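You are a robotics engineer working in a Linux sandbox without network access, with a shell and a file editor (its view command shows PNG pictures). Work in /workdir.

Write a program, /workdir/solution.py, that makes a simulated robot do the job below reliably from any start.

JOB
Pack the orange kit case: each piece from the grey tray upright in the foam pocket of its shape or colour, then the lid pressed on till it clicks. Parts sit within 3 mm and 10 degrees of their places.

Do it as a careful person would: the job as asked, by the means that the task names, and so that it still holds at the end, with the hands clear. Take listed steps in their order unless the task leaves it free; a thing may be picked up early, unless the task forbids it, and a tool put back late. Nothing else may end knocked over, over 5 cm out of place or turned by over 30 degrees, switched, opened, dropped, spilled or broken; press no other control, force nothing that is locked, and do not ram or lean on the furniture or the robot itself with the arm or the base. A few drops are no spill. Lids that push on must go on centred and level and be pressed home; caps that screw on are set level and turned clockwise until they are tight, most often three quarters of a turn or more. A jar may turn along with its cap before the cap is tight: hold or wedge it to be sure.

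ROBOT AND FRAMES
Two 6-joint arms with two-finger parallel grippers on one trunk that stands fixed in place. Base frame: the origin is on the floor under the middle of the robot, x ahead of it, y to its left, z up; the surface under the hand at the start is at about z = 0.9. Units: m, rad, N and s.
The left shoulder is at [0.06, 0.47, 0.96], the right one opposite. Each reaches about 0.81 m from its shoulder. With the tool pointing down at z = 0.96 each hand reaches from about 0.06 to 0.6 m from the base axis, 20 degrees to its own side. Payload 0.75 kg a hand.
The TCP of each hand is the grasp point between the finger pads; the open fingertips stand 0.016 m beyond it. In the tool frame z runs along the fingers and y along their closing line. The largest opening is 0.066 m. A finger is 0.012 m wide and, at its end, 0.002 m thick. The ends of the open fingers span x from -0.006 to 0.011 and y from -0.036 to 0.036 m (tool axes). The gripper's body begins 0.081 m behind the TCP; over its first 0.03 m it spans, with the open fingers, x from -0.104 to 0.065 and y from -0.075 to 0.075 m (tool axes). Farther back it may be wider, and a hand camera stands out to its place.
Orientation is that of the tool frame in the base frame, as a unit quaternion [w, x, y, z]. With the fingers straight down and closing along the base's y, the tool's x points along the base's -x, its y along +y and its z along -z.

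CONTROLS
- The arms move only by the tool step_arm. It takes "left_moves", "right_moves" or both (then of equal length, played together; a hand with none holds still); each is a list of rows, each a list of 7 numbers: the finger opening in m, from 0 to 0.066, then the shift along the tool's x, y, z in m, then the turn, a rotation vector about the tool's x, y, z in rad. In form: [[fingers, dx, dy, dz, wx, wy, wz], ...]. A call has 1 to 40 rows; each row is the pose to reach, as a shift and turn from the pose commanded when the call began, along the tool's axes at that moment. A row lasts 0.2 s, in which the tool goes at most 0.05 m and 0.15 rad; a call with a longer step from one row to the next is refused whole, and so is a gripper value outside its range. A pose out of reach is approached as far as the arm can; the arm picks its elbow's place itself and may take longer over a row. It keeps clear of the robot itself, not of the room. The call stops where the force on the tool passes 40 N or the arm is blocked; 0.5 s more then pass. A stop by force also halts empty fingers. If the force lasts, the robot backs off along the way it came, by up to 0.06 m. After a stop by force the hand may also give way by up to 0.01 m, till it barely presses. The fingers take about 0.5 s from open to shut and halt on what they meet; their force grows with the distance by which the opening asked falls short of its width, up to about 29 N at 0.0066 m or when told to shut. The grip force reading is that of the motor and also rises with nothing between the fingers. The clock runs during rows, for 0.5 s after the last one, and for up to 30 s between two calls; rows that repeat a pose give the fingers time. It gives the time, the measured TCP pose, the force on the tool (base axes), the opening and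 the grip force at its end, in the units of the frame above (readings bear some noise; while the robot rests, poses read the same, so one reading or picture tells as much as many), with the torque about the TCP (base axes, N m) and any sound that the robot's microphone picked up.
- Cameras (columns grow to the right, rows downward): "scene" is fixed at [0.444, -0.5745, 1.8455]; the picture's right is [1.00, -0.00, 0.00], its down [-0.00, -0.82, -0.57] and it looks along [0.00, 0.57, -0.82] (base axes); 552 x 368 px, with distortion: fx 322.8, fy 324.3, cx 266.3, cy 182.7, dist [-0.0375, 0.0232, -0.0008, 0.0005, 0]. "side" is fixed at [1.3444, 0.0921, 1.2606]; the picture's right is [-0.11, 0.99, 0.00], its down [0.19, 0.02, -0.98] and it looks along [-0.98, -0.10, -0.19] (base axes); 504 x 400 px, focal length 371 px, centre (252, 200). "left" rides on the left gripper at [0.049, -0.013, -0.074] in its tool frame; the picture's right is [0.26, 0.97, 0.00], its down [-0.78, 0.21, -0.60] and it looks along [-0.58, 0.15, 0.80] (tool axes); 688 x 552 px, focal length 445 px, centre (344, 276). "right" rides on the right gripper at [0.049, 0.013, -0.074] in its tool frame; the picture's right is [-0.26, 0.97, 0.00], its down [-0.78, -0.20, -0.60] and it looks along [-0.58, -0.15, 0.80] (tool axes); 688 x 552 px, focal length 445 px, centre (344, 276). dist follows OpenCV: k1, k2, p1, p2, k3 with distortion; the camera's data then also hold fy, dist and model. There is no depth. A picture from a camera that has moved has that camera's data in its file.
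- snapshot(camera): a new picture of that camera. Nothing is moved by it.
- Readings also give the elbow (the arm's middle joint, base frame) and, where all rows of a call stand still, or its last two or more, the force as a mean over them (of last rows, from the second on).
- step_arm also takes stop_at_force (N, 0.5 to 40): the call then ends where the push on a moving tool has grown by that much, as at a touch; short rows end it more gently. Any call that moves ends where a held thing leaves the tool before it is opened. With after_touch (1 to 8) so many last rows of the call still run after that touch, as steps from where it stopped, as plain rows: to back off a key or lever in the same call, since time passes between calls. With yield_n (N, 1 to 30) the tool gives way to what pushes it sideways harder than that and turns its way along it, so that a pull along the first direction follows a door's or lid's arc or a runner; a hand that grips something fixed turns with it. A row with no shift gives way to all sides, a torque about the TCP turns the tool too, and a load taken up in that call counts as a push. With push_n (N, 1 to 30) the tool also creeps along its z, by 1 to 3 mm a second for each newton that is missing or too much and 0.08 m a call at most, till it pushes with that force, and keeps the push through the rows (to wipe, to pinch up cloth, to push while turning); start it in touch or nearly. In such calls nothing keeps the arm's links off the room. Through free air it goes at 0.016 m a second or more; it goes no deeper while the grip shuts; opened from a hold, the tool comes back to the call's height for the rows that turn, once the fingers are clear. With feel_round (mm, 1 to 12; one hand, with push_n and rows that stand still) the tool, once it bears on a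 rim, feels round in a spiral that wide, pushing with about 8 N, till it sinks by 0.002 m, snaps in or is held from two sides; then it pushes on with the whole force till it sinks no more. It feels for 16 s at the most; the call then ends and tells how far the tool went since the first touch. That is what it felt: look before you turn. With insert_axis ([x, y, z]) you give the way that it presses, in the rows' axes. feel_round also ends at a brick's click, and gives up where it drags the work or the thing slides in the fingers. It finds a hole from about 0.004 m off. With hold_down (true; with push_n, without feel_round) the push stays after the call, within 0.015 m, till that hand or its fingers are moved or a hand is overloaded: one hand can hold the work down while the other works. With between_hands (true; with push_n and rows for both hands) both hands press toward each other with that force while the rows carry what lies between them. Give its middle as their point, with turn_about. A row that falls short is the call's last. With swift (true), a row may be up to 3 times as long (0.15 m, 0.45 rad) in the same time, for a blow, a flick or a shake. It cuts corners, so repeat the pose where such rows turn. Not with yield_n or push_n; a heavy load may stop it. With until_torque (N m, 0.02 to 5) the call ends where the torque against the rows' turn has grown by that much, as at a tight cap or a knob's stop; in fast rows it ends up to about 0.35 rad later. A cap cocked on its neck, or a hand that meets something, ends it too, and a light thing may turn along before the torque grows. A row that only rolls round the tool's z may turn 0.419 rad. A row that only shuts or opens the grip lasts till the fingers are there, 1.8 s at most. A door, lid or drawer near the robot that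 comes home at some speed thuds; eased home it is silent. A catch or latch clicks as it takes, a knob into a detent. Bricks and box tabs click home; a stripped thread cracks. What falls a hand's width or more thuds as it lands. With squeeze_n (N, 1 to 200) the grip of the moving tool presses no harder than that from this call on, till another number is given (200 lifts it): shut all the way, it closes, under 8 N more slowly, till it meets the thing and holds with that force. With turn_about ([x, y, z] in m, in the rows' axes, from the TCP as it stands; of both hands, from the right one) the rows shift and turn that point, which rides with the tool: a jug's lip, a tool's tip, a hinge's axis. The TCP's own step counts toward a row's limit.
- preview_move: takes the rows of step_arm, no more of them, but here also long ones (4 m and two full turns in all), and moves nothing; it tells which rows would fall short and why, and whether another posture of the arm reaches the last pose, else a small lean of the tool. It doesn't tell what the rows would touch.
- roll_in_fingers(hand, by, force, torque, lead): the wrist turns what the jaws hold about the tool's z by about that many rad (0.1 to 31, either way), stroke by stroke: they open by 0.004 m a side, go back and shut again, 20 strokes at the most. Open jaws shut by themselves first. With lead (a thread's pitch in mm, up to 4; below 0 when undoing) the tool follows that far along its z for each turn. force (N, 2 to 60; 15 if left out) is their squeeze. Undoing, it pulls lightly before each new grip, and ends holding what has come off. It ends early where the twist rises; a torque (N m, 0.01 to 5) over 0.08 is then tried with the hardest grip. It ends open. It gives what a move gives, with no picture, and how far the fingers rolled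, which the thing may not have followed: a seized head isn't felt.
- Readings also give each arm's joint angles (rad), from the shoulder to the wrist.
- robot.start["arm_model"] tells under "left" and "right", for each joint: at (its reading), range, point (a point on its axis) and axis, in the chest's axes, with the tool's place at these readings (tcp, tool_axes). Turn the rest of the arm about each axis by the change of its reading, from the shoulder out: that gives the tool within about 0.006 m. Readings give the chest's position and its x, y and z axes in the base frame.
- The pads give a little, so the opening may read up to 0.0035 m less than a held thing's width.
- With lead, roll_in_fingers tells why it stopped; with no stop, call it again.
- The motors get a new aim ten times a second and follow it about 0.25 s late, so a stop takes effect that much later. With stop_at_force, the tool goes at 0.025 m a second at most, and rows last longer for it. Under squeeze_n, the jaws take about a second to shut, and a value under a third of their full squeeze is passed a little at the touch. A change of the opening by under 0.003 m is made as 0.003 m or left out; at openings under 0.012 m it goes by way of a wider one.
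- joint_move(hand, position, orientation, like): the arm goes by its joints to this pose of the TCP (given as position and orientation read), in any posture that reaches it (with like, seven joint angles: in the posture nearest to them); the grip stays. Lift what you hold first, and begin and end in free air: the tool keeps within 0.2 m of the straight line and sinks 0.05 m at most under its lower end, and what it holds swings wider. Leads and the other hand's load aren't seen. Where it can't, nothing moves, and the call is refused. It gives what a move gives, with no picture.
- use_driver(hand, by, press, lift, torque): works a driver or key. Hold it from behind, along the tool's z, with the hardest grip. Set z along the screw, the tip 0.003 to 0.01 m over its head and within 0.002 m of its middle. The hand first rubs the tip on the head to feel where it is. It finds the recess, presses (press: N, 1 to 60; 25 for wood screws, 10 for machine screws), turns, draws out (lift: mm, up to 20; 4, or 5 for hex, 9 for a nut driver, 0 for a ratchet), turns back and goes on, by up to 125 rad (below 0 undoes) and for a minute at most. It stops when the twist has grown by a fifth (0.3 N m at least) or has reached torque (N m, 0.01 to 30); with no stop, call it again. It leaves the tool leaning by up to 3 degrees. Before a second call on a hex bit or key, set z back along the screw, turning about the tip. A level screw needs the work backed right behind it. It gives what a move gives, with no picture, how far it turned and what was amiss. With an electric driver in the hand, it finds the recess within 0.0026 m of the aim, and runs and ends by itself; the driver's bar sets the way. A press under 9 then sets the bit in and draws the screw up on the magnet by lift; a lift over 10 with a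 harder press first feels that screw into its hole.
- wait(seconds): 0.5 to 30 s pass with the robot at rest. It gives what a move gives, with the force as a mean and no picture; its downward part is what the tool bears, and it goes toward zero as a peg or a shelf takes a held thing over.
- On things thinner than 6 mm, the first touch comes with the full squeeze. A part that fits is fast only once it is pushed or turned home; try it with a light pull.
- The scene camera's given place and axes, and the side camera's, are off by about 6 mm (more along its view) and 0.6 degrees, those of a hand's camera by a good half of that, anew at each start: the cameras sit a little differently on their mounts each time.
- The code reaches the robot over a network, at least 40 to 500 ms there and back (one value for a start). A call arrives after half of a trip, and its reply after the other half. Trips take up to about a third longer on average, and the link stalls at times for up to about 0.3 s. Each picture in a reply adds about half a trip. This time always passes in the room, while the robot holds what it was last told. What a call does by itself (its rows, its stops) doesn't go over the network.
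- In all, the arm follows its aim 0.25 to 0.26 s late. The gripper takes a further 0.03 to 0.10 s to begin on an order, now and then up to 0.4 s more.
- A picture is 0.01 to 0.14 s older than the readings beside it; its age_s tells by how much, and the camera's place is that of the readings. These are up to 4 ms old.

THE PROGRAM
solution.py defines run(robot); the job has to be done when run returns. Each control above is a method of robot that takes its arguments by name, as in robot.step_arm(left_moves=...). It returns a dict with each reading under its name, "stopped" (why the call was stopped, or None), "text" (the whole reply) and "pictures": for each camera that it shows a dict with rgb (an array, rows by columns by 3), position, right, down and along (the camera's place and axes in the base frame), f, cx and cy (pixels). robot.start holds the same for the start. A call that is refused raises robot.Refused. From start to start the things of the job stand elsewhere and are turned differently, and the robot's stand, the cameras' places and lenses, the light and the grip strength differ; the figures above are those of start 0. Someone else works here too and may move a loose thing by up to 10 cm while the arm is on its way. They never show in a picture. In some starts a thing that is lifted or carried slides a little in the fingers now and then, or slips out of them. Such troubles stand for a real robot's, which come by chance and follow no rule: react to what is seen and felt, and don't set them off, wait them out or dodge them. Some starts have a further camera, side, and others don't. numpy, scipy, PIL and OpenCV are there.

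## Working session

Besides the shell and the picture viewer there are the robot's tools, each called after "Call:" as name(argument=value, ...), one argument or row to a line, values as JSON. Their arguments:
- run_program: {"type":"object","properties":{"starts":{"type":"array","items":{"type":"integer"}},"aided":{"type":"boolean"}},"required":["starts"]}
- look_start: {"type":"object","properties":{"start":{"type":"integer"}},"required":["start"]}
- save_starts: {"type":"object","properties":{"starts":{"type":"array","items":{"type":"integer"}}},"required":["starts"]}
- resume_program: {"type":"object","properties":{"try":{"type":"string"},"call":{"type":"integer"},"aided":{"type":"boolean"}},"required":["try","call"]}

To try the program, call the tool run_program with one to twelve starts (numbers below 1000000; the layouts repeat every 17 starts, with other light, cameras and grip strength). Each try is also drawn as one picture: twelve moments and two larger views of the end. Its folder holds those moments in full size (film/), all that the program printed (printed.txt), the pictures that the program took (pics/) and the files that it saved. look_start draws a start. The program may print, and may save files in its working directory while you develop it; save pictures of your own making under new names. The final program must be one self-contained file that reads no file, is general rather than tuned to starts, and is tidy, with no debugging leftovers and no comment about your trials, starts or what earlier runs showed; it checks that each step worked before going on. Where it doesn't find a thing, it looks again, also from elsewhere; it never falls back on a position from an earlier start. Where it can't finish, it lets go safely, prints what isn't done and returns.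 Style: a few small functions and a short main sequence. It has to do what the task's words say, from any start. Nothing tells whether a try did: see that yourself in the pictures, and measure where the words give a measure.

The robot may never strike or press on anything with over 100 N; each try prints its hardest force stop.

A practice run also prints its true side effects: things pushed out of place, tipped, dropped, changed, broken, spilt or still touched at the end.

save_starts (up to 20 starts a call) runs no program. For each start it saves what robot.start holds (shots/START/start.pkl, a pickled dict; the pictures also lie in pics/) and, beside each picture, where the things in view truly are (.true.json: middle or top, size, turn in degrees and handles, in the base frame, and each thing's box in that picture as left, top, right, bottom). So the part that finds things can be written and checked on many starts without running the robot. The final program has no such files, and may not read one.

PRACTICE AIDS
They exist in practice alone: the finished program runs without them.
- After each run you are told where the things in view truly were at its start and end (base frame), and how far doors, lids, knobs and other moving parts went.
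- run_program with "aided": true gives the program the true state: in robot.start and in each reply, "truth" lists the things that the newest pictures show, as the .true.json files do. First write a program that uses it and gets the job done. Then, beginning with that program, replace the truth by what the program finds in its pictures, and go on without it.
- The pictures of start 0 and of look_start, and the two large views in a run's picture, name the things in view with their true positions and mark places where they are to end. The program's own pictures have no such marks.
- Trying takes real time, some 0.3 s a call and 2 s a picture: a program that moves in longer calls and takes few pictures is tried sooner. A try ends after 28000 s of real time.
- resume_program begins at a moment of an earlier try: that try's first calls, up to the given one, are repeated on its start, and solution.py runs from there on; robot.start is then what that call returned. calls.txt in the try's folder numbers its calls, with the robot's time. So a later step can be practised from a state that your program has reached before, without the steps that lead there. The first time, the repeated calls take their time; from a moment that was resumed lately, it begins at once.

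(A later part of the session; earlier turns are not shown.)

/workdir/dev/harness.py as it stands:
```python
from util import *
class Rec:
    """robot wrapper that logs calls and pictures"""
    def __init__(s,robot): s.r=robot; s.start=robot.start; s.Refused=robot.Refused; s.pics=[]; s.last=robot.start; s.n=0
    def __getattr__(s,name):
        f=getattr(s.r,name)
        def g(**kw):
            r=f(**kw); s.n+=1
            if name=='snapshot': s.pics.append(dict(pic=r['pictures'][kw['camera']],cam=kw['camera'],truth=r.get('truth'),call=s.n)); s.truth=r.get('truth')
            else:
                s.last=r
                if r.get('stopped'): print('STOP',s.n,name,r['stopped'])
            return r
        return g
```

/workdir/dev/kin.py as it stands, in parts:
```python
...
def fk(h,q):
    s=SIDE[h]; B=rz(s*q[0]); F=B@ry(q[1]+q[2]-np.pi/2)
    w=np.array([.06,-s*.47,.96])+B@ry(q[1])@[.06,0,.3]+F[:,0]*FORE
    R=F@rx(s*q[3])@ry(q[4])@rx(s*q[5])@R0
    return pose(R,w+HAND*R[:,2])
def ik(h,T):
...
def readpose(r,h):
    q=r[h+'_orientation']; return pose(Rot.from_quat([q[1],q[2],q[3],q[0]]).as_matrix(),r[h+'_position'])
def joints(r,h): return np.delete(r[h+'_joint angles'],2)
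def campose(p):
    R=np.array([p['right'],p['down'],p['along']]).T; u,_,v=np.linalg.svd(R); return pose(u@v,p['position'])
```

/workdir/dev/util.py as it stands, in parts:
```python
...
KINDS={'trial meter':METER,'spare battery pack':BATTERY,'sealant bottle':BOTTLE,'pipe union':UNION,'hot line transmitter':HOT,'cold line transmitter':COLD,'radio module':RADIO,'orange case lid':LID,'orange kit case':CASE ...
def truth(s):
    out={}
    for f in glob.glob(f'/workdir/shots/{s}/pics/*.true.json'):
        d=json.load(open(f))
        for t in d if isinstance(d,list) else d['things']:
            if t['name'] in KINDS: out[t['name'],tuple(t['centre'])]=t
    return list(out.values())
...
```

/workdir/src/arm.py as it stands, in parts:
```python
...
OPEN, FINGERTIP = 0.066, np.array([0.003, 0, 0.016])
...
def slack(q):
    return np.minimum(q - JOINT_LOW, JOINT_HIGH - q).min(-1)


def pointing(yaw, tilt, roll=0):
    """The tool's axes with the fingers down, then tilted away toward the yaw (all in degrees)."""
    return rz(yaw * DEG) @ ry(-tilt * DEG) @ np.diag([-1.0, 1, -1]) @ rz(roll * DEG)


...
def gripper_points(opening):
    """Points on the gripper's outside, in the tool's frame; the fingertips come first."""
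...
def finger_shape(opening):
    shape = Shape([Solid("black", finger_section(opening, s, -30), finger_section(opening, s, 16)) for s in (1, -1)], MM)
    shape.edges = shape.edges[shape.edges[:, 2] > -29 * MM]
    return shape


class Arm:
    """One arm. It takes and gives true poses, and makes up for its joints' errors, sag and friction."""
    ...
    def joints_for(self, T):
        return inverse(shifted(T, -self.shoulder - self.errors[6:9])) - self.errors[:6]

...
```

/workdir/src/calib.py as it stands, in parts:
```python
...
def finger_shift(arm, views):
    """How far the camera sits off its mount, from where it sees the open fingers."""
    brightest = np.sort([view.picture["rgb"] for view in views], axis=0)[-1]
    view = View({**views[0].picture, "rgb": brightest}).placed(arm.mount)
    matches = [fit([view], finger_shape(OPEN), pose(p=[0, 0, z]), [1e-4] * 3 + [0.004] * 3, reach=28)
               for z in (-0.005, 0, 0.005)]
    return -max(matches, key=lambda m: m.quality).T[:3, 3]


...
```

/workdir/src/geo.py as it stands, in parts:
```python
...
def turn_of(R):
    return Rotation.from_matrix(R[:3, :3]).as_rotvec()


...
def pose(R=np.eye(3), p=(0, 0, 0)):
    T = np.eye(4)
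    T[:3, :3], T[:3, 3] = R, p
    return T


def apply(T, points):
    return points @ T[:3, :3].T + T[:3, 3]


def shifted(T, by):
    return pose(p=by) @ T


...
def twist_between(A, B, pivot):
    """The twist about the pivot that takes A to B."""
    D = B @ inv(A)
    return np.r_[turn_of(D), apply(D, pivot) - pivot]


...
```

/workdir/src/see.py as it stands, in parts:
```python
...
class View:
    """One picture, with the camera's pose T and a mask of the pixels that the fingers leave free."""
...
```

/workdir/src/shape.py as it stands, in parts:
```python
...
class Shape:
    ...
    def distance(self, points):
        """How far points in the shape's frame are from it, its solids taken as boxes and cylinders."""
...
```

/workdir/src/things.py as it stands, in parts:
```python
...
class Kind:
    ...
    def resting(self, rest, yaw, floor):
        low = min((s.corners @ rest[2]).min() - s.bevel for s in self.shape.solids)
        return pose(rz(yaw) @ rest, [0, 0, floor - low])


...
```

Call:
run_program(
  starts=[6,10,16,14],
  aided=true,
)

```text
start 6: the program crashed; ended at 43 s after 15 calls; force stops 0; side effects: none; picture: runs/007_start6/film.png
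truly, at the start (base frame, m): trial meter middle [0.47, 0.302, 0.927], turned -90.0 degrees; spare battery pack middle [0.387, 0.107, 0.929], turned 168.0 degrees; sealant bottle middle [0.349, 0.309, 0.93], turned -19.0 degrees; pipe union middle [0.499, 0.177, 0.927], turned -7.0 degrees; pipe union middle [0.484, 0.108, 0.927], turned 170.0 degrees; hot line transmitter middle [0.318, 0.181, 0.926], turned -140.0 degrees; cold line transmitter middle [0.344, 0.446, 0.912], turned -10.0 degrees; radio module middle [0.397, 0.155, 0.93], turned 87.0 degrees; orange case lid middle [0.511, -0.382, 0.938], turned 19.0 degrees; kit goods tray middle [0.425, 0.232, 0.905], turned -90.0 degrees; flash button middle [0.577, -0.643, 0.943], slid to -0.0 (shut 0.0, open 0.002); programmer lid middle [0.65, -0.6, 0.959], turned to -0.0 degrees (shut 0.0, open 105.0); orange kit case middle [0.465, -0.08, 0.915], turned -90.0 degrees; board programmer middle [0.635, -0.6, 0.927], turned -90.0 degrees
truly, at the end (base frame, m): trial meter middle [0.47, 0.302, 0.927], turned -90.0 degrees; spare battery pack middle [0.387, 0.107, 0.929], turned 168.0 degrees; sealant bottle middle [0.349, 0.309, 0.93], turned -19.0 degrees; pipe union middle [0.499, 0.177, 0.927], turned -7.0 degrees; pipe union middle [0.484, 0.108, 0.927], turned 170.0 degrees; hot line transmitter middle [0.318, 0.181, 0.926], turned -140.0 degrees; cold line transmitter middle [0.344, 0.446, 0.912], turned -10.0 degrees; radio module middle [0.397, 0.155, 0.93], turned 87.0 degrees; orange case lid middle [0.511, -0.382, 0.938], turned 19.0 degrees; orange kit case middle [0.465, -0.08, 0.915], turned -90.0 degrees; display lens middle [0.628, -0.238, 0.904], turned 145.0 degrees; kit goods tray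 middle [0.425, 0.232, 0.905], turned -90.0 degrees; white probe lead middle [0.694, -0.114, 0.905]; circuit board middle [0.721, -0.225, 0.906], turned 0.0 degrees; grey printed turbine body middle [0.731, -0.157, 0.921], turned 96.0 degrees; four-pin plug middle [0.767, -0.298, 0.905], turned 20.0 degrees
truly, parts that move: flash button slides from 0 (shut) to 2 (open) mm: -0 at the start, -0 to -0 on the way, -0 at the end; programmer lid turns from 0 (shut) to 105 (open) degrees: -0 at the start, -0 to -0 on the way, -0 at the end
Traceback (most recent call last):
  File "solution.py", line 10, in run
    a=arms[s]; case=calibrate(a,case,sp); print(time.time()-t0,robot.last['time_s'],a.sag*1e3,a.friction*1e3)
                    ~~~~~~~~~^^^^^^^^^^^
  File "/workdir/src/calib.py", line 60, in calibrate
    at, scatter = solve_errors(arm, sights, case, case_spread, finger_shift(arm, views))
                                                               ~~~~~~~~~~~~^^^^^^^^^^^^
  File "/workdir/src/calib.py", line 11, in finger_shift
    matches = [fit([view], finger_shape(OPEN), pose(p=[0, 0, z]), [1e-4] * 3 + [0.004] * 3, reach=28)
               ~~~^^^^^^^^^^^^^^^^^^^^^^^^^^^^^^^^^^^^^^^^^^^^^^^^^^^^^^^^^^^^^^^^^^^^^^^^^^^^^^^^^^^
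  File "/workdir/src/see.py", line 162, in fit
    rows = [edge_rows(view, c, pivot + twist[3:], width, scale) for view, c in contours if len(c[0]) >= 12]
            ~~~~~~~~~^^^^^^^^^^^^^^^^^^^^^^^^^^^^^^^^^^^^^^^^^^
  File "/workdir/src/see.py", line 146, in edge_rows
    offset, sure = nearest_edges(view, contour, reach, scale)
                   ~~~~~~~~~~~~~^^^^^^^^^^^^^^^^^^^^^^^^^^^^^
  File "/workdir/src/see.py", line 132, in nearest_edges
    contrast, agreement = view.edge_strength(at, normals, colour, crease, scale)
                          ~~~~~~~~~~~~~~~~~~^^^^^^^^^^^^^^^^^^^^^^^^^^^^^^^^^^^^
  File "/workdir/src/see.py", line 101, in edge_strength
    change = sample(image, at + 0.7 * across) - sample(image, at - 0.7 * across)
             ~~~~~~^^^^^^^^^^^^^^^^^^^^^^^^^^
  File "/workdir/src/see.py", line 39, in sample
    values = cv2.remap(image, flat, None, cv2.INTER_LINEAR, borderMode=cv2.BORDER_REPLICATE)
cv2.error: OpenCV(4.12.0) /io/opencv/modules/imgproc/src/imgwarp.cpp:1713: error: (-215:Assertion failed) dst.cols < SHRT_MAX && dst.rows < SHRT_MAX && src.cols < SHRT_MAX && src.rows < SHRT_MAX in function 'remap'

start 10: the program crashed; ended at 39 s after 16 calls; force stops 0; side effects: none; picture: runs/007_start10/film.png
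truly, at the start (base frame, m): trial meter middle [0.433, 0.378, 0.927], turned -12.0 degrees; spare battery pack middle [0.373, 0.255, 0.929], turned -98.0 degrees; sealant bottle middle [0.414, 0.473, 0.93], turned -94.0 degrees; pipe union middle [0.498, 0.306, 0.927], turned -94.0 degrees; pipe union middle [0.42, 0.308, 0.927], turned 48.0 degrees; hot line transmitter middle [0.507, 0.232, 0.93], turned 43.0 degrees; cold line transmitter middle [0.555, 0.351, 0.92], turned 67.0 degrees; radio module middle [0.443, 0.169, 0.926], turned -173.0 degrees; orange case lid middle [0.467, -0.348, 0.936], turned 179.0 degrees; kit goods tray middle [0.453, 0.355, 0.905], turned -94.0 degrees; failed resin print middle [0.627, 0.664, 0.917], turned -65.0 degrees; flash button middle [0.627, -0.543, 0.943], slid to -0.0 (shut 0.0, open 0.002); programmer lid middle [0.7, -0.5, 0.959], turned to -0.0 degrees (shut 0.0, open 105.0)
truly, at the end (base frame, m): trial meter middle [0.433, 0.378, 0.927], turned -12.0 degrees; spare battery pack middle [0.373, 0.255, 0.929], turned -98.0 degrees; sealant bottle middle [0.414, 0.473, 0.93], turned -94.0 degrees; pipe union middle [0.498, 0.306, 0.927], turned -94.0 degrees; pipe union middle [0.42, 0.308, 0.927], turned 48.0 degrees; hot line transmitter middle [0.507, 0.232, 0.93], turned 43.0 degrees; cold line transmitter middle [0.555, 0.351, 0.92], turned 67.0 degrees; radio module middle [0.443, 0.169, 0.926], turned -173.0 degrees; orange case lid middle [0.467, -0.348, 0.936], turned 179.0 degrees; orange kit case middle [0.515, 0.02, 0.915], turned -90.0 degrees; display lens middle [0.678, -0.138, 0.904], turned 145.0 degrees; kit goods tray middle [0.453, 0.355, 0.905], turned -94.0 degrees; probe lead plug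 middle [0.749, -0.085, 0.905], turned 176.0 degrees; circuit board middle [0.771, -0.125, 0.906], turned 0.0 degrees; white probe lead middle [0.744, -0.014, 0.905]; grey printed turbine body middle [0.781, -0.057, 0.921], turned 96.0 degrees
truly, parts that move: flash button slides from 0 (shut) to 2 (open) mm: -0 at the start, -0 to -0 on the way, -0 at the end; programmer lid turns from 0 (shut) to 105 (open) degrees: -0 at the start, -0 to -0 on the way, -0 at the end
Traceback (most recent call last):
  File "solution.py", line 10, in run
    a=arms[s]; case=calibrate(a,case,sp); print(time.time()-t0,robot.last['time_s'],a.sag*1e3,a.friction*1e3)
                    ~~~~~~~~~^^^^^^^^^^^
  File "/workdir/src/calib.py", line 60, in calibrate
    at, scatter = solve_errors(arm, sights, case, case_spread, finger_shift(arm, views))
                                                               ~~~~~~~~~~~~^^^^^^^^^^^^
  File "/workdir/src/calib.py", line 11, in finger_shift
    matches = [fit([view], finger_shape(OPEN), pose(p=[0, 0, z]), [1e-4] * 3 + [0.004] * 3, reach=28)
               ~~~^^^^^^^^^^^^^^^^^^^^^^^^^^^^^^^^^^^^^^^^^^^^^^^^^^^^^^^^^^^^^^^^^^^^^^^^^^^^^^^^^^^
  File "/workdir/src/see.py", line 162, in fit
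    rows = [edge_rows(view, c, pivot + twist[3:], width, scale) for view, c in contours if len(c[0]) >= 12]
            ~~~~~~~~~^^^^^^^^^^^^^^^^^^^^^^^^^^^^^^^^^^^^^^^^^^
  File "/workdir/src/see.py", line 146, in edge_rows
    offset, sure = nearest_edges(view, contour, reach, scale)
                   ~~~~~~~~~~~~~^^^^^^^^^^^^^^^^^^^^^^^^^^^^^
  File "/workdir/src/see.py", line 132, in nearest_edges
    contrast, agreement = view.edge_strength(at, normals, colour, crease, scale)
                          ~~~~~~~~~~~~~~~~~~^^^^^^^^^^^^^^^^^^^^^^^^^^^^^^^^^^^^
  File "/workdir/src/see.py", line 101, in edge_strength
    change = sample(image, at + 0.7 * across) - sample(image, at - 0.7 * across)
             ~~~~~~^^^^^^^^^^^^^^^^^^^^^^^^^^
  File "/workdir/src/see.py", line 39, in sample
    values = cv2.remap(image, flat, None, cv2.INTER_LINEAR, borderMode=cv2.BORDER_REPLICATE)
cv2.error: OpenCV(4.12.0) /io/opencv/modules/imgproc/src/imgwarp.cpp:1713: error: (-215:Assertion failed) dst.cols < SHRT_MAX && dst.rows < SHRT_MAX && src.cols < SHRT_MAX && src.rows < SHRT_MAX in function 'remap'

start 16: the program crashed; ended at 33 s after 14 calls; force stops 0; side effects: none; picture: runs/007_start16/film.png
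truly, at the start (base frame, m): trial meter middle [0.454, 0.376, 0.927], turned 52.0 degrees; spare battery pack middle [0.369, 0.195, 0.929], turned -76.0 degrees; sealant bottle middle [0.356, 0.34, 0.93], turned -174.0 degrees; pipe union middle [0.473, 0.237, 0.927], turned -90.0 degrees; pipe union middle [0.396, 0.279, 0.927], turned -81.0 degrees; hot line transmitter middle [0.483, 0.171, 0.93], turned -169.0 degrees; cold line transmitter middle [0.44, 0.172, 0.93], turned 69.0 degrees; radio module middle [0.285, 0.212, 0.911], turned 180.0 degrees; orange case lid middle [0.41, -0.36, 0.936], turned 91.0 degrees; orange kit case middle [0.465, -0.03, 0.915], turned -90.0 degrees; kit goods tray middle [0.425, 0.282, 0.905], turned -90.0 degrees; display lens middle [0.628, -0.188, 0.904], turned 145.0 degrees; printed meter cover middle [0.665, 0.173, 0.928], turned 2.0 degrees
truly, at the end (base frame, m): trial meter middle [0.454, 0.376, 0.927], turned 52.0 degrees; spare battery pack middle [0.369, 0.195, 0.929], turned -76.0 degrees; sealant bottle middle [0.356, 0.34, 0.93], turned -174.0 degrees; pipe union middle [0.473, 0.237, 0.927], turned -90.0 degrees; pipe union middle [0.396, 0.279, 0.927], turned -81.0 degrees; hot line transmitter middle [0.483, 0.171, 0.93], turned -169.0 degrees; cold line transmitter middle [0.44, 0.172, 0.93], turned 69.0 degrees; radio module middle [0.285, 0.212, 0.911], turned 180.0 degrees; orange case lid middle [0.41, -0.36, 0.936], turned 91.0 degrees; orange kit case middle [0.465, -0.03, 0.915], turned -90.0 degrees; kit goods tray middle [0.425, 0.282, 0.905], turned -90.0 degrees; printed meter cover middle [0.665, 0.173, 0.928], turned 2.0 degrees; display lens middle [0.628, -0.188, 0.904], turned 145.0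 degrees; white probe lead middle [0.694, -0.064, 0.905]; brass check valve middle [0.705, 0.1, 0.925], turned 90.0 degrees
Traceback (most recent call last):
  File "solution.py", line 10, in run
    a=arms[s]; case=calibrate(a,case,sp); print(time.time()-t0,robot.last['time_s'],a.sag*1e3,a.friction*1e3)
                    ~~~~~~~~~^^^^^^^^^^^
  File "/workdir/src/calib.py", line 60, in calibrate
    at, scatter = solve_errors(arm, sights, case, case_spread, finger_shift(arm, views))
                                                               ~~~~~~~~~~~~^^^^^^^^^^^^
  File "/workdir/src/calib.py", line 11, in finger_shift
    matches = [fit([view], finger_shape(OPEN), pose(p=[0, 0, z]), [1e-4] * 3 + [0.004] * 3, reach=28)
               ~~~^^^^^^^^^^^^^^^^^^^^^^^^^^^^^^^^^^^^^^^^^^^^^^^^^^^^^^^^^^^^^^^^^^^^^^^^^^^^^^^^^^^
  File "/workdir/src/see.py", line 162, in fit
    rows = [edge_rows(view, c, pivot + twist[3:], width, scale) for view, c in contours if len(c[0]) >= 12]
            ~~~~~~~~~^^^^^^^^^^^^^^^^^^^^^^^^^^^^^^^^^^^^^^^^^^
  File "/workdir/src/see.py", line 146, in edge_rows
    offset, sure = nearest_edges(view, contour, reach, scale)
                   ~~~~~~~~~~~~~^^^^^^^^^^^^^^^^^^^^^^^^^^^^^
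  File "/workdir/src/see.py", line 132, in nearest_edges
    contrast, agreement = view.edge_strength(at, normals, colour, crease, scale)
                          ~~~~~~~~~~~~~~~~~~^^^^^^^^^^^^^^^^^^^^^^^^^^^^^^^^^^^^
  File "/workdir/src/see.py", line 101, in edge_strength
    change = sample(image, at + 0.7 * across) - sample(image, at - 0.7 * across)
             ~~~~~~^^^^^^^^^^^^^^^^^^^^^^^^^^
  File "/workdir/src/see.py", line 39, in sample
    values = cv2.remap(image, flat, None, cv2.INTER_LINEAR, borderMode=cv2.BORDER_REPLICATE)
cv2.error: OpenCV(4.12.0) /io/opencv/modules/imgproc/src/imgwarp.cpp:1713: error: (-215:Assertion failed) dst.cols < SHRT_MAX && dst.rows < SHRT_MAX && src.cols < SHRT_MAX && src.rows < SHRT_MAX in function 'remap'

start 14: the program crashed; ended at 38 s after 15 calls; force stops 0; side effects: none; picture: runs/007_start14/film.png
truly, at the start (base frame, m): trial meter middle [0.588, 0.323, 0.927], turned 99.0 degrees; spare battery pack middle [0.564, 0.138, 0.929], turned 140.0 degrees; sealant bottle middle [0.479, 0.357, 0.93], turned -84.0 degrees; pipe union middle [0.596, 0.217, 0.927], turned 93.0 degrees; pipe union middle [0.487, 0.185, 0.927], turned -94.0 degrees; hot line transmitter middle [0.547, 0.226, 0.93], turned -123.0 degrees; cold line transmitter middle [0.484, 0.302, 0.93], turned -84.0 degrees; radio module middle [0.5, 0.135, 0.93], turned -165.0 degrees; orange case lid middle [0.57, -0.385, 0.936], turned 86.0 degrees; kit goods tray middle [0.538, 0.247, 0.905], turned -84.0 degrees; orange kit case middle [0.615, -0.08, 0.915], turned -90.0 degrees
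truly, at the end (base frame, m): trial meter middle [0.588, 0.323, 0.927], turned 99.0 degrees; spare battery pack middle [0.564, 0.138, 0.929], turned 140.0 degrees; sealant bottle middle [0.479, 0.357, 0.93], turned -84.0 degrees; pipe union middle [0.596, 0.217, 0.927], turned 93.0 degrees; pipe union middle [0.487, 0.185, 0.927], turned -94.0 degrees; hot line transmitter middle [0.547, 0.226, 0.93], turned -123.0 degrees; cold line transmitter middle [0.484, 0.302, 0.93], turned -84.0 degrees; radio module middle [0.5, 0.135, 0.93], turned -165.0 degrees; orange case lid middle [0.57, -0.385, 0.936], turned 86.0 degrees; orange kit case middle [0.615, -0.08, 0.915], turned -90.0 degrees; display lens middle [0.778, -0.238, 0.904], turned 145.0 degrees; kit goods tray middle [0.538, 0.247, 0.905], turned -84.0 degrees; probe lead plug middle [0.849, -0.186, 0.905], turned 176.0 degrees; white probe lead middle [0.844, -0.114, 0.905]; circuit board middle [0.871, -0.225, 0.906], turned 0.0 degrees; grey printed turbine body middle [0.881, -0.158, 0.921], turned 96.0 degrees
Traceback (most recent call last):
  File "solution.py", line 10, in run
    a=arms[s]; case=calibrate(a,case,sp); print(time.time()-t0,robot.last['time_s'],a.sag*1e3,a.friction*1e3)
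                    ~~~~~~~~~^^^^^^^^^^^
  File "/workdir/src/calib.py", line 60, in calibrate
    at, scatter = solve_errors(arm, sights, case, case_spread, finger_shift(arm, views))
                                                               ~~~~~~~~~~~~^^^^^^^^^^^^
  File "/workdir/src/calib.py", line 11, in finger_shift
    matches = [fit([view], finger_shape(OPEN), pose(p=[0, 0, z]), [1e-4] * 3 + [0.004] * 3, reach=28)
               ~~~^^^^^^^^^^^^^^^^^^^^^^^^^^^^^^^^^^^^^^^^^^^^^^^^^^^^^^^^^^^^^^^^^^^^^^^^^^^^^^^^^^^
  File "/workdir/src/see.py", line 162, in fit
    rows = [edge_rows(view, c, pivot + twist[3:], width, scale) for view, c in contours if len(c[0]) >= 12]
            ~~~~~~~~~^^^^^^^^^^^^^^^^^^^^^^^^^^^^^^^^^^^^^^^^^^
  File "/workdir/src/see.py", line 146, in edge_rows
    offset, sure = nearest_edges(view, contour, reach, scale)
                   ~~~~~~~~~~~~~^^^^^^^^^^^^^^^^^^^^^^^^^^^^^
  File "/workdir/src/see.py", line 132, in nearest_edges
    contrast, agreement = view.edge_strength(at, normals, colour, crease, scale)
                          ~~~~~~~~~~~~~~~~~~^^^^^^^^^^^^^^^^^^^^^^^^^^^^^^^^^^^^
  File "/workdir/src/see.py", line 101, in edge_strength
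    change = sample(image, at + 0.7 * across) - sample(image, at - 0.7 * across)
             ~~~~~~^^^^^^^^^^^^^^^^^^^^^^^^^^
  File "/workdir/src/see.py", line 39, in sample
    values = cv2.remap(image, flat, None, cv2.INTER_LINEAR, borderMode=cv2.BORDER_REPLICATE)
cv2.error: OpenCV(4.12.0) /io/opencv/modules/imgproc/src/imgwarp.cpp:1713: error: (-215:Assertion failed) dst.cols < SHRT_MAX && dst.rows < SHRT_MAX && src.cols < SHRT_MAX && src.rows < SHRT_MAX in function 'remap'
```

```bash
cd /workdir/src && sed -i 's/for s in (1, -1)\], MM)/for s in (1, -1)], 1)/' arm.py && cd ../dev && cat > u2.py <<'E'
from harness import *
from calib import *
class R: pass
for s in (0,6):
  r=R(); r.start=pickle.load(open(f'../shots/{s}/start.pkl','rb'))
  for h in ('left','right'):
    a=Arm(r,h); print(turn_of(a.mount),a.mount[:3,3]/MM,finger_shift(a,[View(r.start['pictures'][h])])/MM)
E
python u2.py
```

```text
[-0.5 -0.4  1.3] [ 48.7 -12.8 -74.2] [-1.9 -2.  -0.4]
[-0.4 -0.6  1.8] [ 47.8  12.6 -73.3] [ 0.6 -0.  -1.8]
[-0.5 -0.4  1.3] [ 48.1 -12.7 -73.5] [ 3.2 -1.8  1.1]
[-0.4 -0.6  1.8] [ 49.2  13.1 -73.3] [ 2.5 -1.2  3.1]
```

Call:
run_program(
  starts=[10],
  aided=true,
)

```text
start 10: the program ran to its end; ended at 122 s after 68 calls; force stops 0; side effects: none; picture: runs/008_start10/film.png
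truly, at the start (base frame, m): trial meter middle [0.433, 0.378, 0.927], turned -12.0 degrees; spare battery pack middle [0.373, 0.255, 0.929], turned -98.0 degrees; sealant bottle middle [0.414, 0.473, 0.93], turned -94.0 degrees; pipe union middle [0.498, 0.306, 0.927], turned -94.0 degrees; pipe union middle [0.42, 0.308, 0.927], turned 48.0 degrees; hot line transmitter middle [0.507, 0.232, 0.93], turned 43.0 degrees; cold line transmitter middle [0.555, 0.351, 0.92], turned 67.0 degrees; radio module middle [0.443, 0.169, 0.926], turned -173.0 degrees; orange case lid middle [0.467, -0.348, 0.936], turned 179.0 degrees; kit goods tray middle [0.453, 0.355, 0.905], turned -94.0 degrees; failed resin print middle [0.627, 0.664, 0.917], turned -65.0 degrees; flash button middle [0.627, -0.543, 0.943], slid to -0.0 (shut 0.0, open 0.002); programmer lid middle [0.7, -0.5, 0.959], turned to -0.0 degrees (shut 0.0, open 105.0)
truly, at the end (base frame, m): trial meter middle [0.433, 0.378, 0.927], turned -12.0 degrees; spare battery pack middle [0.373, 0.255, 0.929], turned -98.0 degrees; sealant bottle middle [0.414, 0.473, 0.93], turned -94.0 degrees; pipe union middle [0.498, 0.306, 0.927], turned -94.0 degrees; pipe union middle [0.42, 0.308, 0.927], turned 48.0 degrees; hot line transmitter middle [0.507, 0.232, 0.93], turned 43.0 degrees; cold line transmitter middle [0.555, 0.351, 0.92], turned 67.0 degrees; radio module middle [0.443, 0.169, 0.926], turned -173.0 degrees; orange case lid middle [0.467, -0.348, 0.936], turned 179.0 degrees; kit goods tray middle [0.453, 0.355, 0.905], turned -94.0 degrees; failed resin print middle [0.627, 0.664, 0.917], turned -65.0 degrees; printed meter cover middle [0.715, 0.223, 0.928], turned 2.0 degrees; pressure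 logger middle [0.821, 0.414, 0.937], turned -78.0 degrees; flash button middle [0.627, -0.543, 0.943], slid to -0.0 (shut 0.0, open 0.002); brass union nut middle [0.775, 0.269, 0.926], turned to 0.0 degrees (shut 0.0, open 360.0)
truly, parts that move: flash button slides from 0 (shut) to 2 (open) mm: -0 at the start, -0 to -0 on the way, -0 at the end; programmer lid turns from 0 (shut) to 105 (open) degrees: -0 at the start, -0 to -0 on the way, -0 at the end; brass union nut turns from 0 (shut) to 360 (open) degrees: 0 at the start, 0 to 0 on the way, 0 at the end; spacers drawer slides from 0 (shut) to 105 (open) mm: 0 at the start, 0 to 0 on the way, 0 at the end
DBG calibrate right 6 1.07 [-0.5 -0.  -0.3  2.3  0.4  2.6] [ 0.2 -0.4 -0.5] [0.4 0.3 0.1] [-0.9 -1.9  2.2] [-1.2 -1.7  1.6] [512.9  22.6]
51.89744806289673 39.7 [-2.  15.4 15.1 -0.9  1.  -0.8] [4.5 8.6 6.5 5.9 3.1 6.7]
DBG calibrate left 6 1.05 [-0.2  0.1  0.4  2.3 -0.8 -2.6] [-7.8 -3.9  1. ] [-0.2 -0.1 -0.1] [-5.4  3.9  7.2] [-5.9  3.5  7.5] [512.9  22.6]
96.94900441169739 77.5 [-4.3 23.2 -3.3  3.2  7.6 -4. ] [2.7 9.7 9.9 4.2 3.9 6. ]
[3.  2.4 1.4 3.2 0.8] [-1.6 16.6 10.   4.   2.4 -1.2] [3.3 8.6 7.4 2.7 4.1 5.6]
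[3.8 1.1 3.9 2.8 2.9] [ 4.2 15.2 15.8  1.9  0.8 -1.6] [2.4 8.8 4.5 2.9 3.1 5.4]
[1.1 1.  1.  0.6 2. ] [-1.2 20.6  8.6 -0.3  1.4  1. ] [3.4 9.1 4.9 2.8 3.3 5.9]
[3.5 0.9 0.9 0.4 0.9] [-0.9 11.3  5.4  0.9 -0.4 -1.3] [ 4.2 10.   7.   2.5  2.   5. ]
[2.5 2.  2.4 2.1 1.8] [ 3.5  9.1  7.9  0.1  1.7 -0.8] [4.7 8.9 9.5 2.  2.  4.5]
[3.4 1.2 0.7 1.7 2.8] [ 5.3 11.1  7.  -3.4  1.3  1.3] [4.7 8.9 8.4 3.2 2.  2.4]
148.9877414703369 122.0
```

```bash
cd /workdir/dev && cat > u3.py <<'E'
from harness import *
from calib import *
import kin,exp
L=pickle.load(open('../runs/005_start0/log.pkl','rb'))
np.set_printoptions(precision=2)
for h in ('left','right'):
    A=[];B=[];C=[];Q=[]
    for l in L:
        if l['cam']!=h: continue
        cam=kin.campose(l['pic'])@inv(exp.MOUNT[h]); rd=kin.readpose(l['r'],h); j=kin.fk(h,kin.joints(l['r'],h))
        A.append(twist_between(cam,rd,cam[:3,3])*1e3); B.append(twist_between(cam,j,cam[:3,3])*1e3); C.append(twist_between(rd,j,cam[:3,3])*1e3)
        Q.append((kin.ik(h,cam)-kin.joints(l['r'],h))*1e3)
    for n,X in (('read-cam',A),('joint-cam',B),('joint-read',C),('q',Q)): print(h,n,np.mean(X,0),np.std(X,0))
print(L[3]['pic']['position'],L[3]['pic']['right'],L[3]['r']['left_position'],L[3]['r']['left_orientation'])
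for h in ('left','right'):
    X=[]
    for s in range(17):
        r=pickle.load(open(f'../shots/{s}/start.pkl','rb')); m=inv(kin.readpose(r,h))@kin.campose(r['pictures'][h]); X.append(np.r_[turn_of(m),m[:3,3]]*1e3)
    print(h,np.mean(X,0),np.std(X,0))
E
python u3.py
```

```text
left read-cam [ 0.77 -0.22  1.1   0.02  0.32 -0.25] [1.16 1.12 0.69 0.27 0.32 0.23]
left joint-cam [ 1.02 -0.01  0.23  0.31  0.13 -0.33] [0.92 0.9  0.65 0.38 0.46 0.46]
left joint-read [ 0.25  0.2  -0.87  0.29 -0.18 -0.08] [1.22 1.32 0.98 0.24 0.35 0.34]
left q [ 0.06 -1.42  1.    0.97  0.01 -0.28] [1.16 1.21 2.21 0.83 1.46 1.2 ]
right read-cam [ 1.72 -0.28 -1.09 -0.52  0.37  0.58] [0.83 1.21 0.73 0.2  0.39 0.21]
right joint-cam [ 1.18 -0.14 -0.27 -0.32  0.53  0.38] [0.89 0.87 0.66 0.39 0.43 0.41]
right joint-read [-0.54  0.14  0.83  0.2   0.17 -0.2 ] [1.12 1.4  0.78 0.35 0.26 0.36]
right q [-1.01 -0.19  1.27 -0.04 -0.14 -1.43] [0.71 1.62 3.3  0.79 1.94 0.76]
[0.42 0.39 1.06] [-0.25  0.97 -0.07] [0.4855, 0.4001, 1.0036] [0.126, 0.001, 0.992, 0.0]
left [-543.94 -418.73 1263.71   48.59  -12.79  -74.05] [1.   1.28 0.9  0.18 0.14 0.19]
right [-448.31 -582.52 1759.6    48.7    12.68  -73.28] [1.09 1.45 1.19 0.49 0.41 0.16]
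```

```bash
cd /workdir/dev && python - <<'E'
import pickle
L=pickle.load(open('../runs/005_start0/log.pkl','rb'))
for k in (0,1,2,3,4): print({a:(list(map(float,b)) if hasattr(b,'__len__') else b) for a,b in L[k]['pic'].items() if a in('position','right','down','age_s')},L[k]['r']['left_position'],L[k]['r']['left_orientation'])
E
grep -n "^w " ../runs/006_start0/printed.txt
```

```text
{'position': [0.4417, 0.4528, 1.1677], 'right': [-0.2729, -0.8882, 0.3696], 'down': [-0.9478, 0.3142, 0.0553], 'age_s': 0.108} [0.4305, 0.4217, 1.0848] [0.185, 0.92, -0.207, 0.277]
{'position': [0.4413, 0.4526, 1.1678], 'right': [-0.2727, -0.8867, 0.3733], 'down': [-0.9473, 0.3154, 0.057], 'age_s': 0.111} [0.43, 0.4213, 1.0846] [0.187, 0.92, -0.207, 0.276]
{'position': [0.4412, 0.4529, 1.1678], 'right': [-0.2714, -0.8874, 0.3726], 'down': [-0.948, 0.3132, 0.0555], 'age_s': 0.09} [0.4302, 0.4216, 1.0846] [0.186, 0.92, -0.206, 0.277]
{'position': [0.4199, 0.3876, 1.0633], 'right': [-0.2454, 0.9672, -0.065], 'down': [0.6028, 0.2048, 0.7712], 'age_s': 0.105} [0.4855, 0.4001, 1.0036] [0.126, 0.001, 0.992, 0.0]
{'position': [0.506, 0.4865, 1.0601], 'right': [0.9651, 0.25, -0.0789], 'down': [0.2299, -0.662, 0.7135], 'age_s': 0.097} [0.5163, 0.4261, 0.9951] [0.048, 0.704, 0.705, -0.073]
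26:w [ -7.8  17.6  21.  -15.3 -10.  -11.8] [ -6.8  20.1  15.4 -15.4  -5.4 -12.7] [0.4629, 0.0664, 0.9826]
27:w [ -8.1  17.   21.5 -15.  -10.  -12.2] [ -8.8  20.1  17.4 -15.4  -7.4 -12.7] [0.4629, 0.0666, 0.9827]
28:w [ -7.9  17.3  21.1 -15.1  -9.9 -12. ] [ -8.8  20.1  17.4 -15.4  -7.4 -12.7] [0.4629, 0.0665, 0.9827]
```

```bash
cd /workdir/src && sed -i 's/for z in (-0.005, 0, 0.005)\]/for z in (-0.008, -0.004, 0, 0.004, 0.008)]/; s/\[0.004\] \* 3, reach=28)/[0.004] * 3, reach=44)/' calib.py && cat > plan.py <<'E'
from calib import *
# ---------------------------------------------------------------- planning

Grasp = namedtuple("Grasp", "T width cost")
Hop = namedtuple("Hop", "arm pick place width last cost")
PLAY = 0.007


def grasps(kind):
    """The ways to hold a kind of thing: the tool's pose in its frame, the width between the pads, a cost."""
    found = []
    for yaw, width, place in kind.grips:
        for slant in range(-135, 136, 5) if kind is not LID else range(-20, 70, 5):
            for depth in (0.004, 0.011):
                R = pointing(yaw, slant)
                cost = (slant / 45) ** 2 + 0.2 * (slant < 0) + 1.0 * (depth > 0.005) + abs(place[0]) / 15
                found.append(Grasp(pose(R, np.array(place) * MM - R @ [FINGERTIP[0], 0, depth]), width * MM, cost))
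    return found


def clearance(points, obstacles):
    """The distance from each point to the nearest obstacle, up to 2 cm."""
    gap = np.full(points.shape[:-1], 0.02)
    for shape, T in obstacles:
        near = norm(points - apply(T, shape.centre), axis=-1) < shape.radius + 0.02
        gap[near] = np.minimum(gap[near], shape.distance(apply(inv(T), points[near])))
    return gap


def room_for(tools, opening, kind, T, obstacles, frontier):
    """The room to spare round the gripper at each tool pose; beyond the frontier, unknown things may stand."""
    local = gripper_points(opening)
    points = np.einsum("nij,kj->nki", tools[:, :3, :3], local) + tools[:, None, :3, 3]
    tips = local[:, 2] > 0
    floor = np.where(tips, apply(T, kind.shape.corners)[:, 2].min(), TABLE + 0.01)
    unknown = (points[..., 0] > max(frontier, T[0, 3] + 0.05)) | (abs(points[..., 1]) > max(0.55, abs(T[1, 3]) + 0.05))
    gap = np.minimum(points[..., 2] - np.where(unknown, TABLE + 0.07, floor), clearance(points, obstacles))
    gap = np.minimum(gap, clearance(points, [(kind.shape, T)]) + 0.004 * (local[:, 2] > -0.02))
    return (gap - np.where(tips, 0.002, 0.004)).min(1)


def reach_costs(arm, kind, T, lift, obstacles, frontier):
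    """For each grasp of a thing at pose T: what it costs this arm at best, and the tool's pose then."""
    choices = grasps(kind)
    turns = np.array([pose(rz(2 * np.pi * k / kind.folds)) for k in range(kind.folds)])
    tools = (T @ turns)[:, None] @ np.array([g.T for g in choices])
    q = arm.joints_for(tools)
    spare = np.minimum(slack(q), slack(arm.joints_for(shifted(tools, lift * UP))))
    cost = 0.06 / (abs(spare) + 0.04) + 0.15 * q[..., 3] ** 2 + 0.05 * q[..., 5] ** 2 + (tools[..., 2, 1] / 0.2) ** 2
    cost[(spare < 0) | (tools[..., 2, 2] > -0.3) | (abs(tools[..., 2, 1]) > 0.3)] = np.inf
    for width in {g.width for g in choices}:
        test = np.isfinite(cost) & [g.width == width for g in choices]
        room = room_for(tools[test], min(width + 2 * PLAY, OPEN), kind, T, obstacles, frontier)
        cost[test] += np.where(room > 0, 0.006 / (abs(room) + 0.002), np.inf)
    best = cost.argmin(0), np.arange(len(choices))
    return cost[best] + [g.cost / 2 for g in choices], tools[best]


def plan(arms, kind, start, goals, stops, obstacles, frontier):
    """The first hop of the cheapest way from start to a goal, setting the thing down at stops where that helps."""
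    states, choices = [start] + goals + stops, grasps(kind)
    lifts = [0.04] + [0.055 if kind is not LID else 0.04] * len(goals) + [0.03] * len(stops)
    costs, tools = zip(*(reach_costs(arm, kind, T, lift, obstacles, frontier)
                         for T, lift in zip(states, lifts) for arm in arms))
    costs = np.reshape(costs, (len(states), -1))
    hops = (costs[:, None] + costs).min(2) + 3
    np.fill_diagonal(hops, np.inf)
    to_go = np.array([np.inf] + [0] * len(goals) + [np.inf] * len(stops))
    for _ in range(2):
        to_go = np.minimum(to_go, (hops + to_go).min(1))
    to = (hops[0] + to_go).argmin()
    if np.isinf(total := hops[0, to] + to_go[to]):
        return None
    arm, grasp = divmod((costs[0] + costs[to]).argmin(), len(choices))
    pick, place = tools[arm][grasp], tools[to * len(arms) + arm][grasp]
    return Hop(arms[arm], pick, place @ inv(pick) @ start, choices[grasp].width, to <= len(goals), total)
E
cd ../dev && cat > u4.py <<'E'
from harness import *
from plan import *
class R: pass
def tpose(t):
    k=KINDS[t['name']]
    if t['tilt']<30: return pose(rz(t['yaw']*DEG),[*t['centre'][:2],t['foot_top_z'][0]])
    T=pose(rz(t['yaw']*DEG)@ry(t['tilt']*DEG)); return shifted(T,t['centre']-apply(T,k.shape.centre))
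def desc(h,T0):
    if h is None: return 'NONE'
    G=inv(T0)@h.pick; sl=np.arctan2(-G[2,0],-G[2,2])/DEG
    return f'{h.arm.side[0]}{sl:.0f}'+('' if norm((G[:3,3]+G[:3,2]*.004+G[:3,0]*.003)[1:2])<1e-4 and norm((G[:3,3]+G[:3,2]*.004+G[:3,0]*.003)[:1])%.01<1e-4 else '*')
if __name__=='__main__':
  for s in [int(x) for x in sys.argv[1:]] or range(17):
    r=R(); r.start=pickle.load(open(f'../shots/{s}/start.pkl','rb')); arms=[Arm(r,h) for h in ('left','right')]
    th=[[KINDS[t['name']],tpose(t)] for t in truth(s)]
    if s==10: th.append([CASE,pose(rz(-90*DEG),[.515,.02,.9])])
    case=[t for t in th if t[0] is CASE][0][1]; todo=[t for t in th if t[0] is not CASE]; line=f'{s:2d} {case[:2,3]*1000} '; t0=time.time()
    for kind,x,y in POCKETS+[(LID,0,0)]:
        t=[t for t in todo if t[0] is kind][0]; todo=[u for u in todo if u is not t]; obs=[(k.shape,T) for k,T in th if T is not t[1]]
        goal=case@pose(p=np.array([x,y,16 if kind is not LID else 24])*MM); line+=f' {kind.name[:3]}:'
        for n in range(4):
            stops=[] if kind is LID else [shifted(kind.resting(STANDING,yaw*DEG,TABLE),[case[0,3]-.13,case[1,3]+dy,0]) for dy in (-.05,.05,.12) for yaw in ([0] if kind.folds==24 else range(0,360//kind.folds,15) if kind is not METER else (75,90,105))]
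            h=plan(arms,kind,t[1],[goal],stops,obs,case[0,3]+.08); line+=desc(h,t[1])
            if h is None: break
            t[1]=h.place
            if h.last: line+=f'({h.cost:.0f})'; break
            line+='>'
        t[1]=case@pose(p=np.array([x,y,6])*MM)
    print(line,f'{time.time()-t0:.0f}s')
E
python u4.py
```

```text
Traceback (most recent call last):
  File "/workdir/dev/u4.py", line 23, in <module>
    h=plan(arms,kind,t[1],[goal],stops,obs,case[0,3]+.08); line+=desc(h,t[1])
  File "/workdir/src/plan.py", line 63, in plan
    costs, tools = zip(*(reach_costs(arm, kind, T, lift, obstacles, frontier)
                   ~~~^^^^^^^^^^^^^^^^^^^^^^^^^^^^^^^^^^^^^^^^^^^^^^^^^^^^^^^
  File "/workdir/src/plan.py", line 63, in <genexpr>
    costs, tools = zip(*(reach_costs(arm, kind, T, lift, obstacles, frontier)
                         ~~~~~~~~~~~^^^^^^^^^^^^^^^^^^^^^^^^^^^^^^^^^^^^^^^^^
  File "/workdir/src/plan.py", line 47, in reach_costs
    q = arm.joints_for(tools)
  File "/workdir/src/arm.py", line 97, in joints_for
    return inverse(shifted(T, -self.shoulder - self.errors[6:9])) - self.errors[:6]
           ~~~~~~~^^^^^^^^^^^^^^^^^^^^^^^^^^^^^^^^^^^^^^^^^^^^^^^
  File "/workdir/src/arm.py", line 26, in inverse
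    fore = Rotation.from_euler("ZY", np.stack([swing, lift + bend - np.pi / 2], -1)).as_matrix()
           ~~~~~~~~~~~~~~~~~~~^^^^^^^^^^^^^^^^^^^^^^^^^^^^^^^^^^^^^^^^^^^^^^^^^^^^^^
  File "scipy/spatial/transform/_rotation.pyx", line 1428, in scipy.spatial.transform._rotation.Rotation.from_euler
  File "scipy/spatial/transform/_rotation.pyx", line 541, in scipy.spatial.transform._rotation._format_angles
ValueError: Expected `angles` to be at most 2-dimensional with width equal to number of axes specified, got (2, 220, 2) for shape
```

```bash
cd /workdir/src && python - <<'E'
s=open('arm.py').read()
s=s.replace('''    fore = Rotation.from_euler("ZY", np.stack([swing, lift + bend - np.pi / 2], -1)).as_matrix()
    M = np.swapaxes(fore, -1, -2) @ T[..., :3, :3] @ ry(-np.pi / 2)
''','''    fore = Rotation.from_euler("ZY", np.c_[np.ravel(swing), np.ravel(lift + bend - np.pi / 2)])
    M = fore.inv().as_matrix().reshape(T[..., :3, :3].shape) @ T[..., :3, :3] @ ry(-np.pi / 2)
''')
open('arm.py','w').write(s)
E
cd ../dev && python u4.py
```

```text
 0 [515.  20.]  met:l35*(7) bat:l65*(11) sea:l-0>r30*(6) hot:l25(5) col:l35(5) rad:l-50*(8) uni:l15(5) uni:l10(5) lid:r50(8) 7s
 1 [515. -30.]  met:l-45(8) bat:l5>r35(5) sea:l5>r20*(6) hot:l35(5) col:l45(6) rad:l10>r15(5) uni:l25(5) uni:l15(5) lid:r40(6) 9s
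 2 [ 515. -130.]  met:l10>r35*(6) bat:r25(5) sea:l10>r15*(6) hot:r50(6) col:r40(6) rad:r55(7) uni:l45(6) uni:l35(5) lid:r20(5) 8s
 3 [515. -30.]  met:l-45(8) bat:l20>r35(5) sea:l5>r20*(6) hot:l35(5) col:r40(5) rad:r55(7) uni:l25(5) uni:l15(5) lid:r40(6) 7s
 4 [465. -80.]  met:l-45*(8) bat:l-0>r15(5) sea:l5>r15*(6) hot:l35(5) col:l45(7) rad:r25(5) uni:l25(5) uni:l20(5) lid:r15(5) 9s
 5 [465. -30.]  met:l-35(6) bat:l5>r25(5) sea:l5>r15*(6) hot:l25(5) col:l35(5) rad:r55(7) uni:l20(5) uni:l10(5) lid:r30(5) 9s
 6 [465. -80.]  met:l-45*(9) bat:r35(5) sea:l-0>r15*(6) hot:l35(6) col:l55*(8) rad:r50(6) uni:l30(5) uni:l20(5) lid:r15(5) 8s
 7 [465. -80.]  met:l-0>r-30(6) bat:r50(6) sea:l-0>r15*(6) hot:l35(5) col:l-45(7) rad:l10>r5(5) uni:l25(5) uni:l20(5) lid:r15(5) 8s
 8 [ 515. -130.]  met:l10>r35*(6) bat:r40(6) sea:l10>r15*(6) hot:l55(7) col:r25(5) rad:r55(6) uni:l45(6) uni:l35(5) lid:r20(5) 7s
 9 [465. -80.]  met:l-45*(9) bat:l10>r15(5) sea:l10>r5*(5) hot:l35(5) col:r25(5) rad:r25(5) uni:l25(5) uni:l20(5) lid:r15(5) 9s
10 [515.  20.]  met:l35*(7) bat:l-0>r50(6) sea:l-0>r30*(6) hot:l25(5) col:l50*(9) rad:l-50*(8) uni:l15(5) uni:l10(5) lid:r50(8) 9s
11 [565.  20.]  met:l45*(7) bat:l5>r60(7) sea:l5>r40*(6) hot:l35(5) col:l40(6) rad:l5>r35(5) uni:l25(5) uni:l20(5) lid:r65*(11) 7s
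12 [465. -80.]  met:l-0>r-30(6) bat:r45(6) sea:l-0>r15*(6) hot:l35(6) col:l-45(7) rad:r50(6) uni:l25(5) uni:l20(5) lid:r15(5) 8s
13 [565.  20.]  met:l45*(9) bat:l-0>r60(7) sea:l5>r40*(6) hot:l35(5) col:l40(6) rad:l5>r35(5) uni:l25(5) uni:l20(5) lid:NONE 7s
14 [615. -80.]  met:NONE bat:l20>r50(6) sea:l15>r35*(6) hot:l65(9) col:l15>r35(5) rad:l20>r35(5) uni:l55(6) uni:l45(6) lid:NONE 7s
15 [465. -80.]  met:l-45*(8) bat:r40(6) sea:l-0>r15*(6) hot:l35(5) col:l45(7) rad:l15>r5(5) uni:l25(5) uni:l20(5) lid:r15(5) 8s
16 [465. -30.]  met:l-35(6) bat:l5>r25(5) sea:l-0>r15*(6) hot:l25(5) col:l35(5) rad:l50*(10) uni:l20(5) uni:l10(5) lid:r30(5) 6s
```

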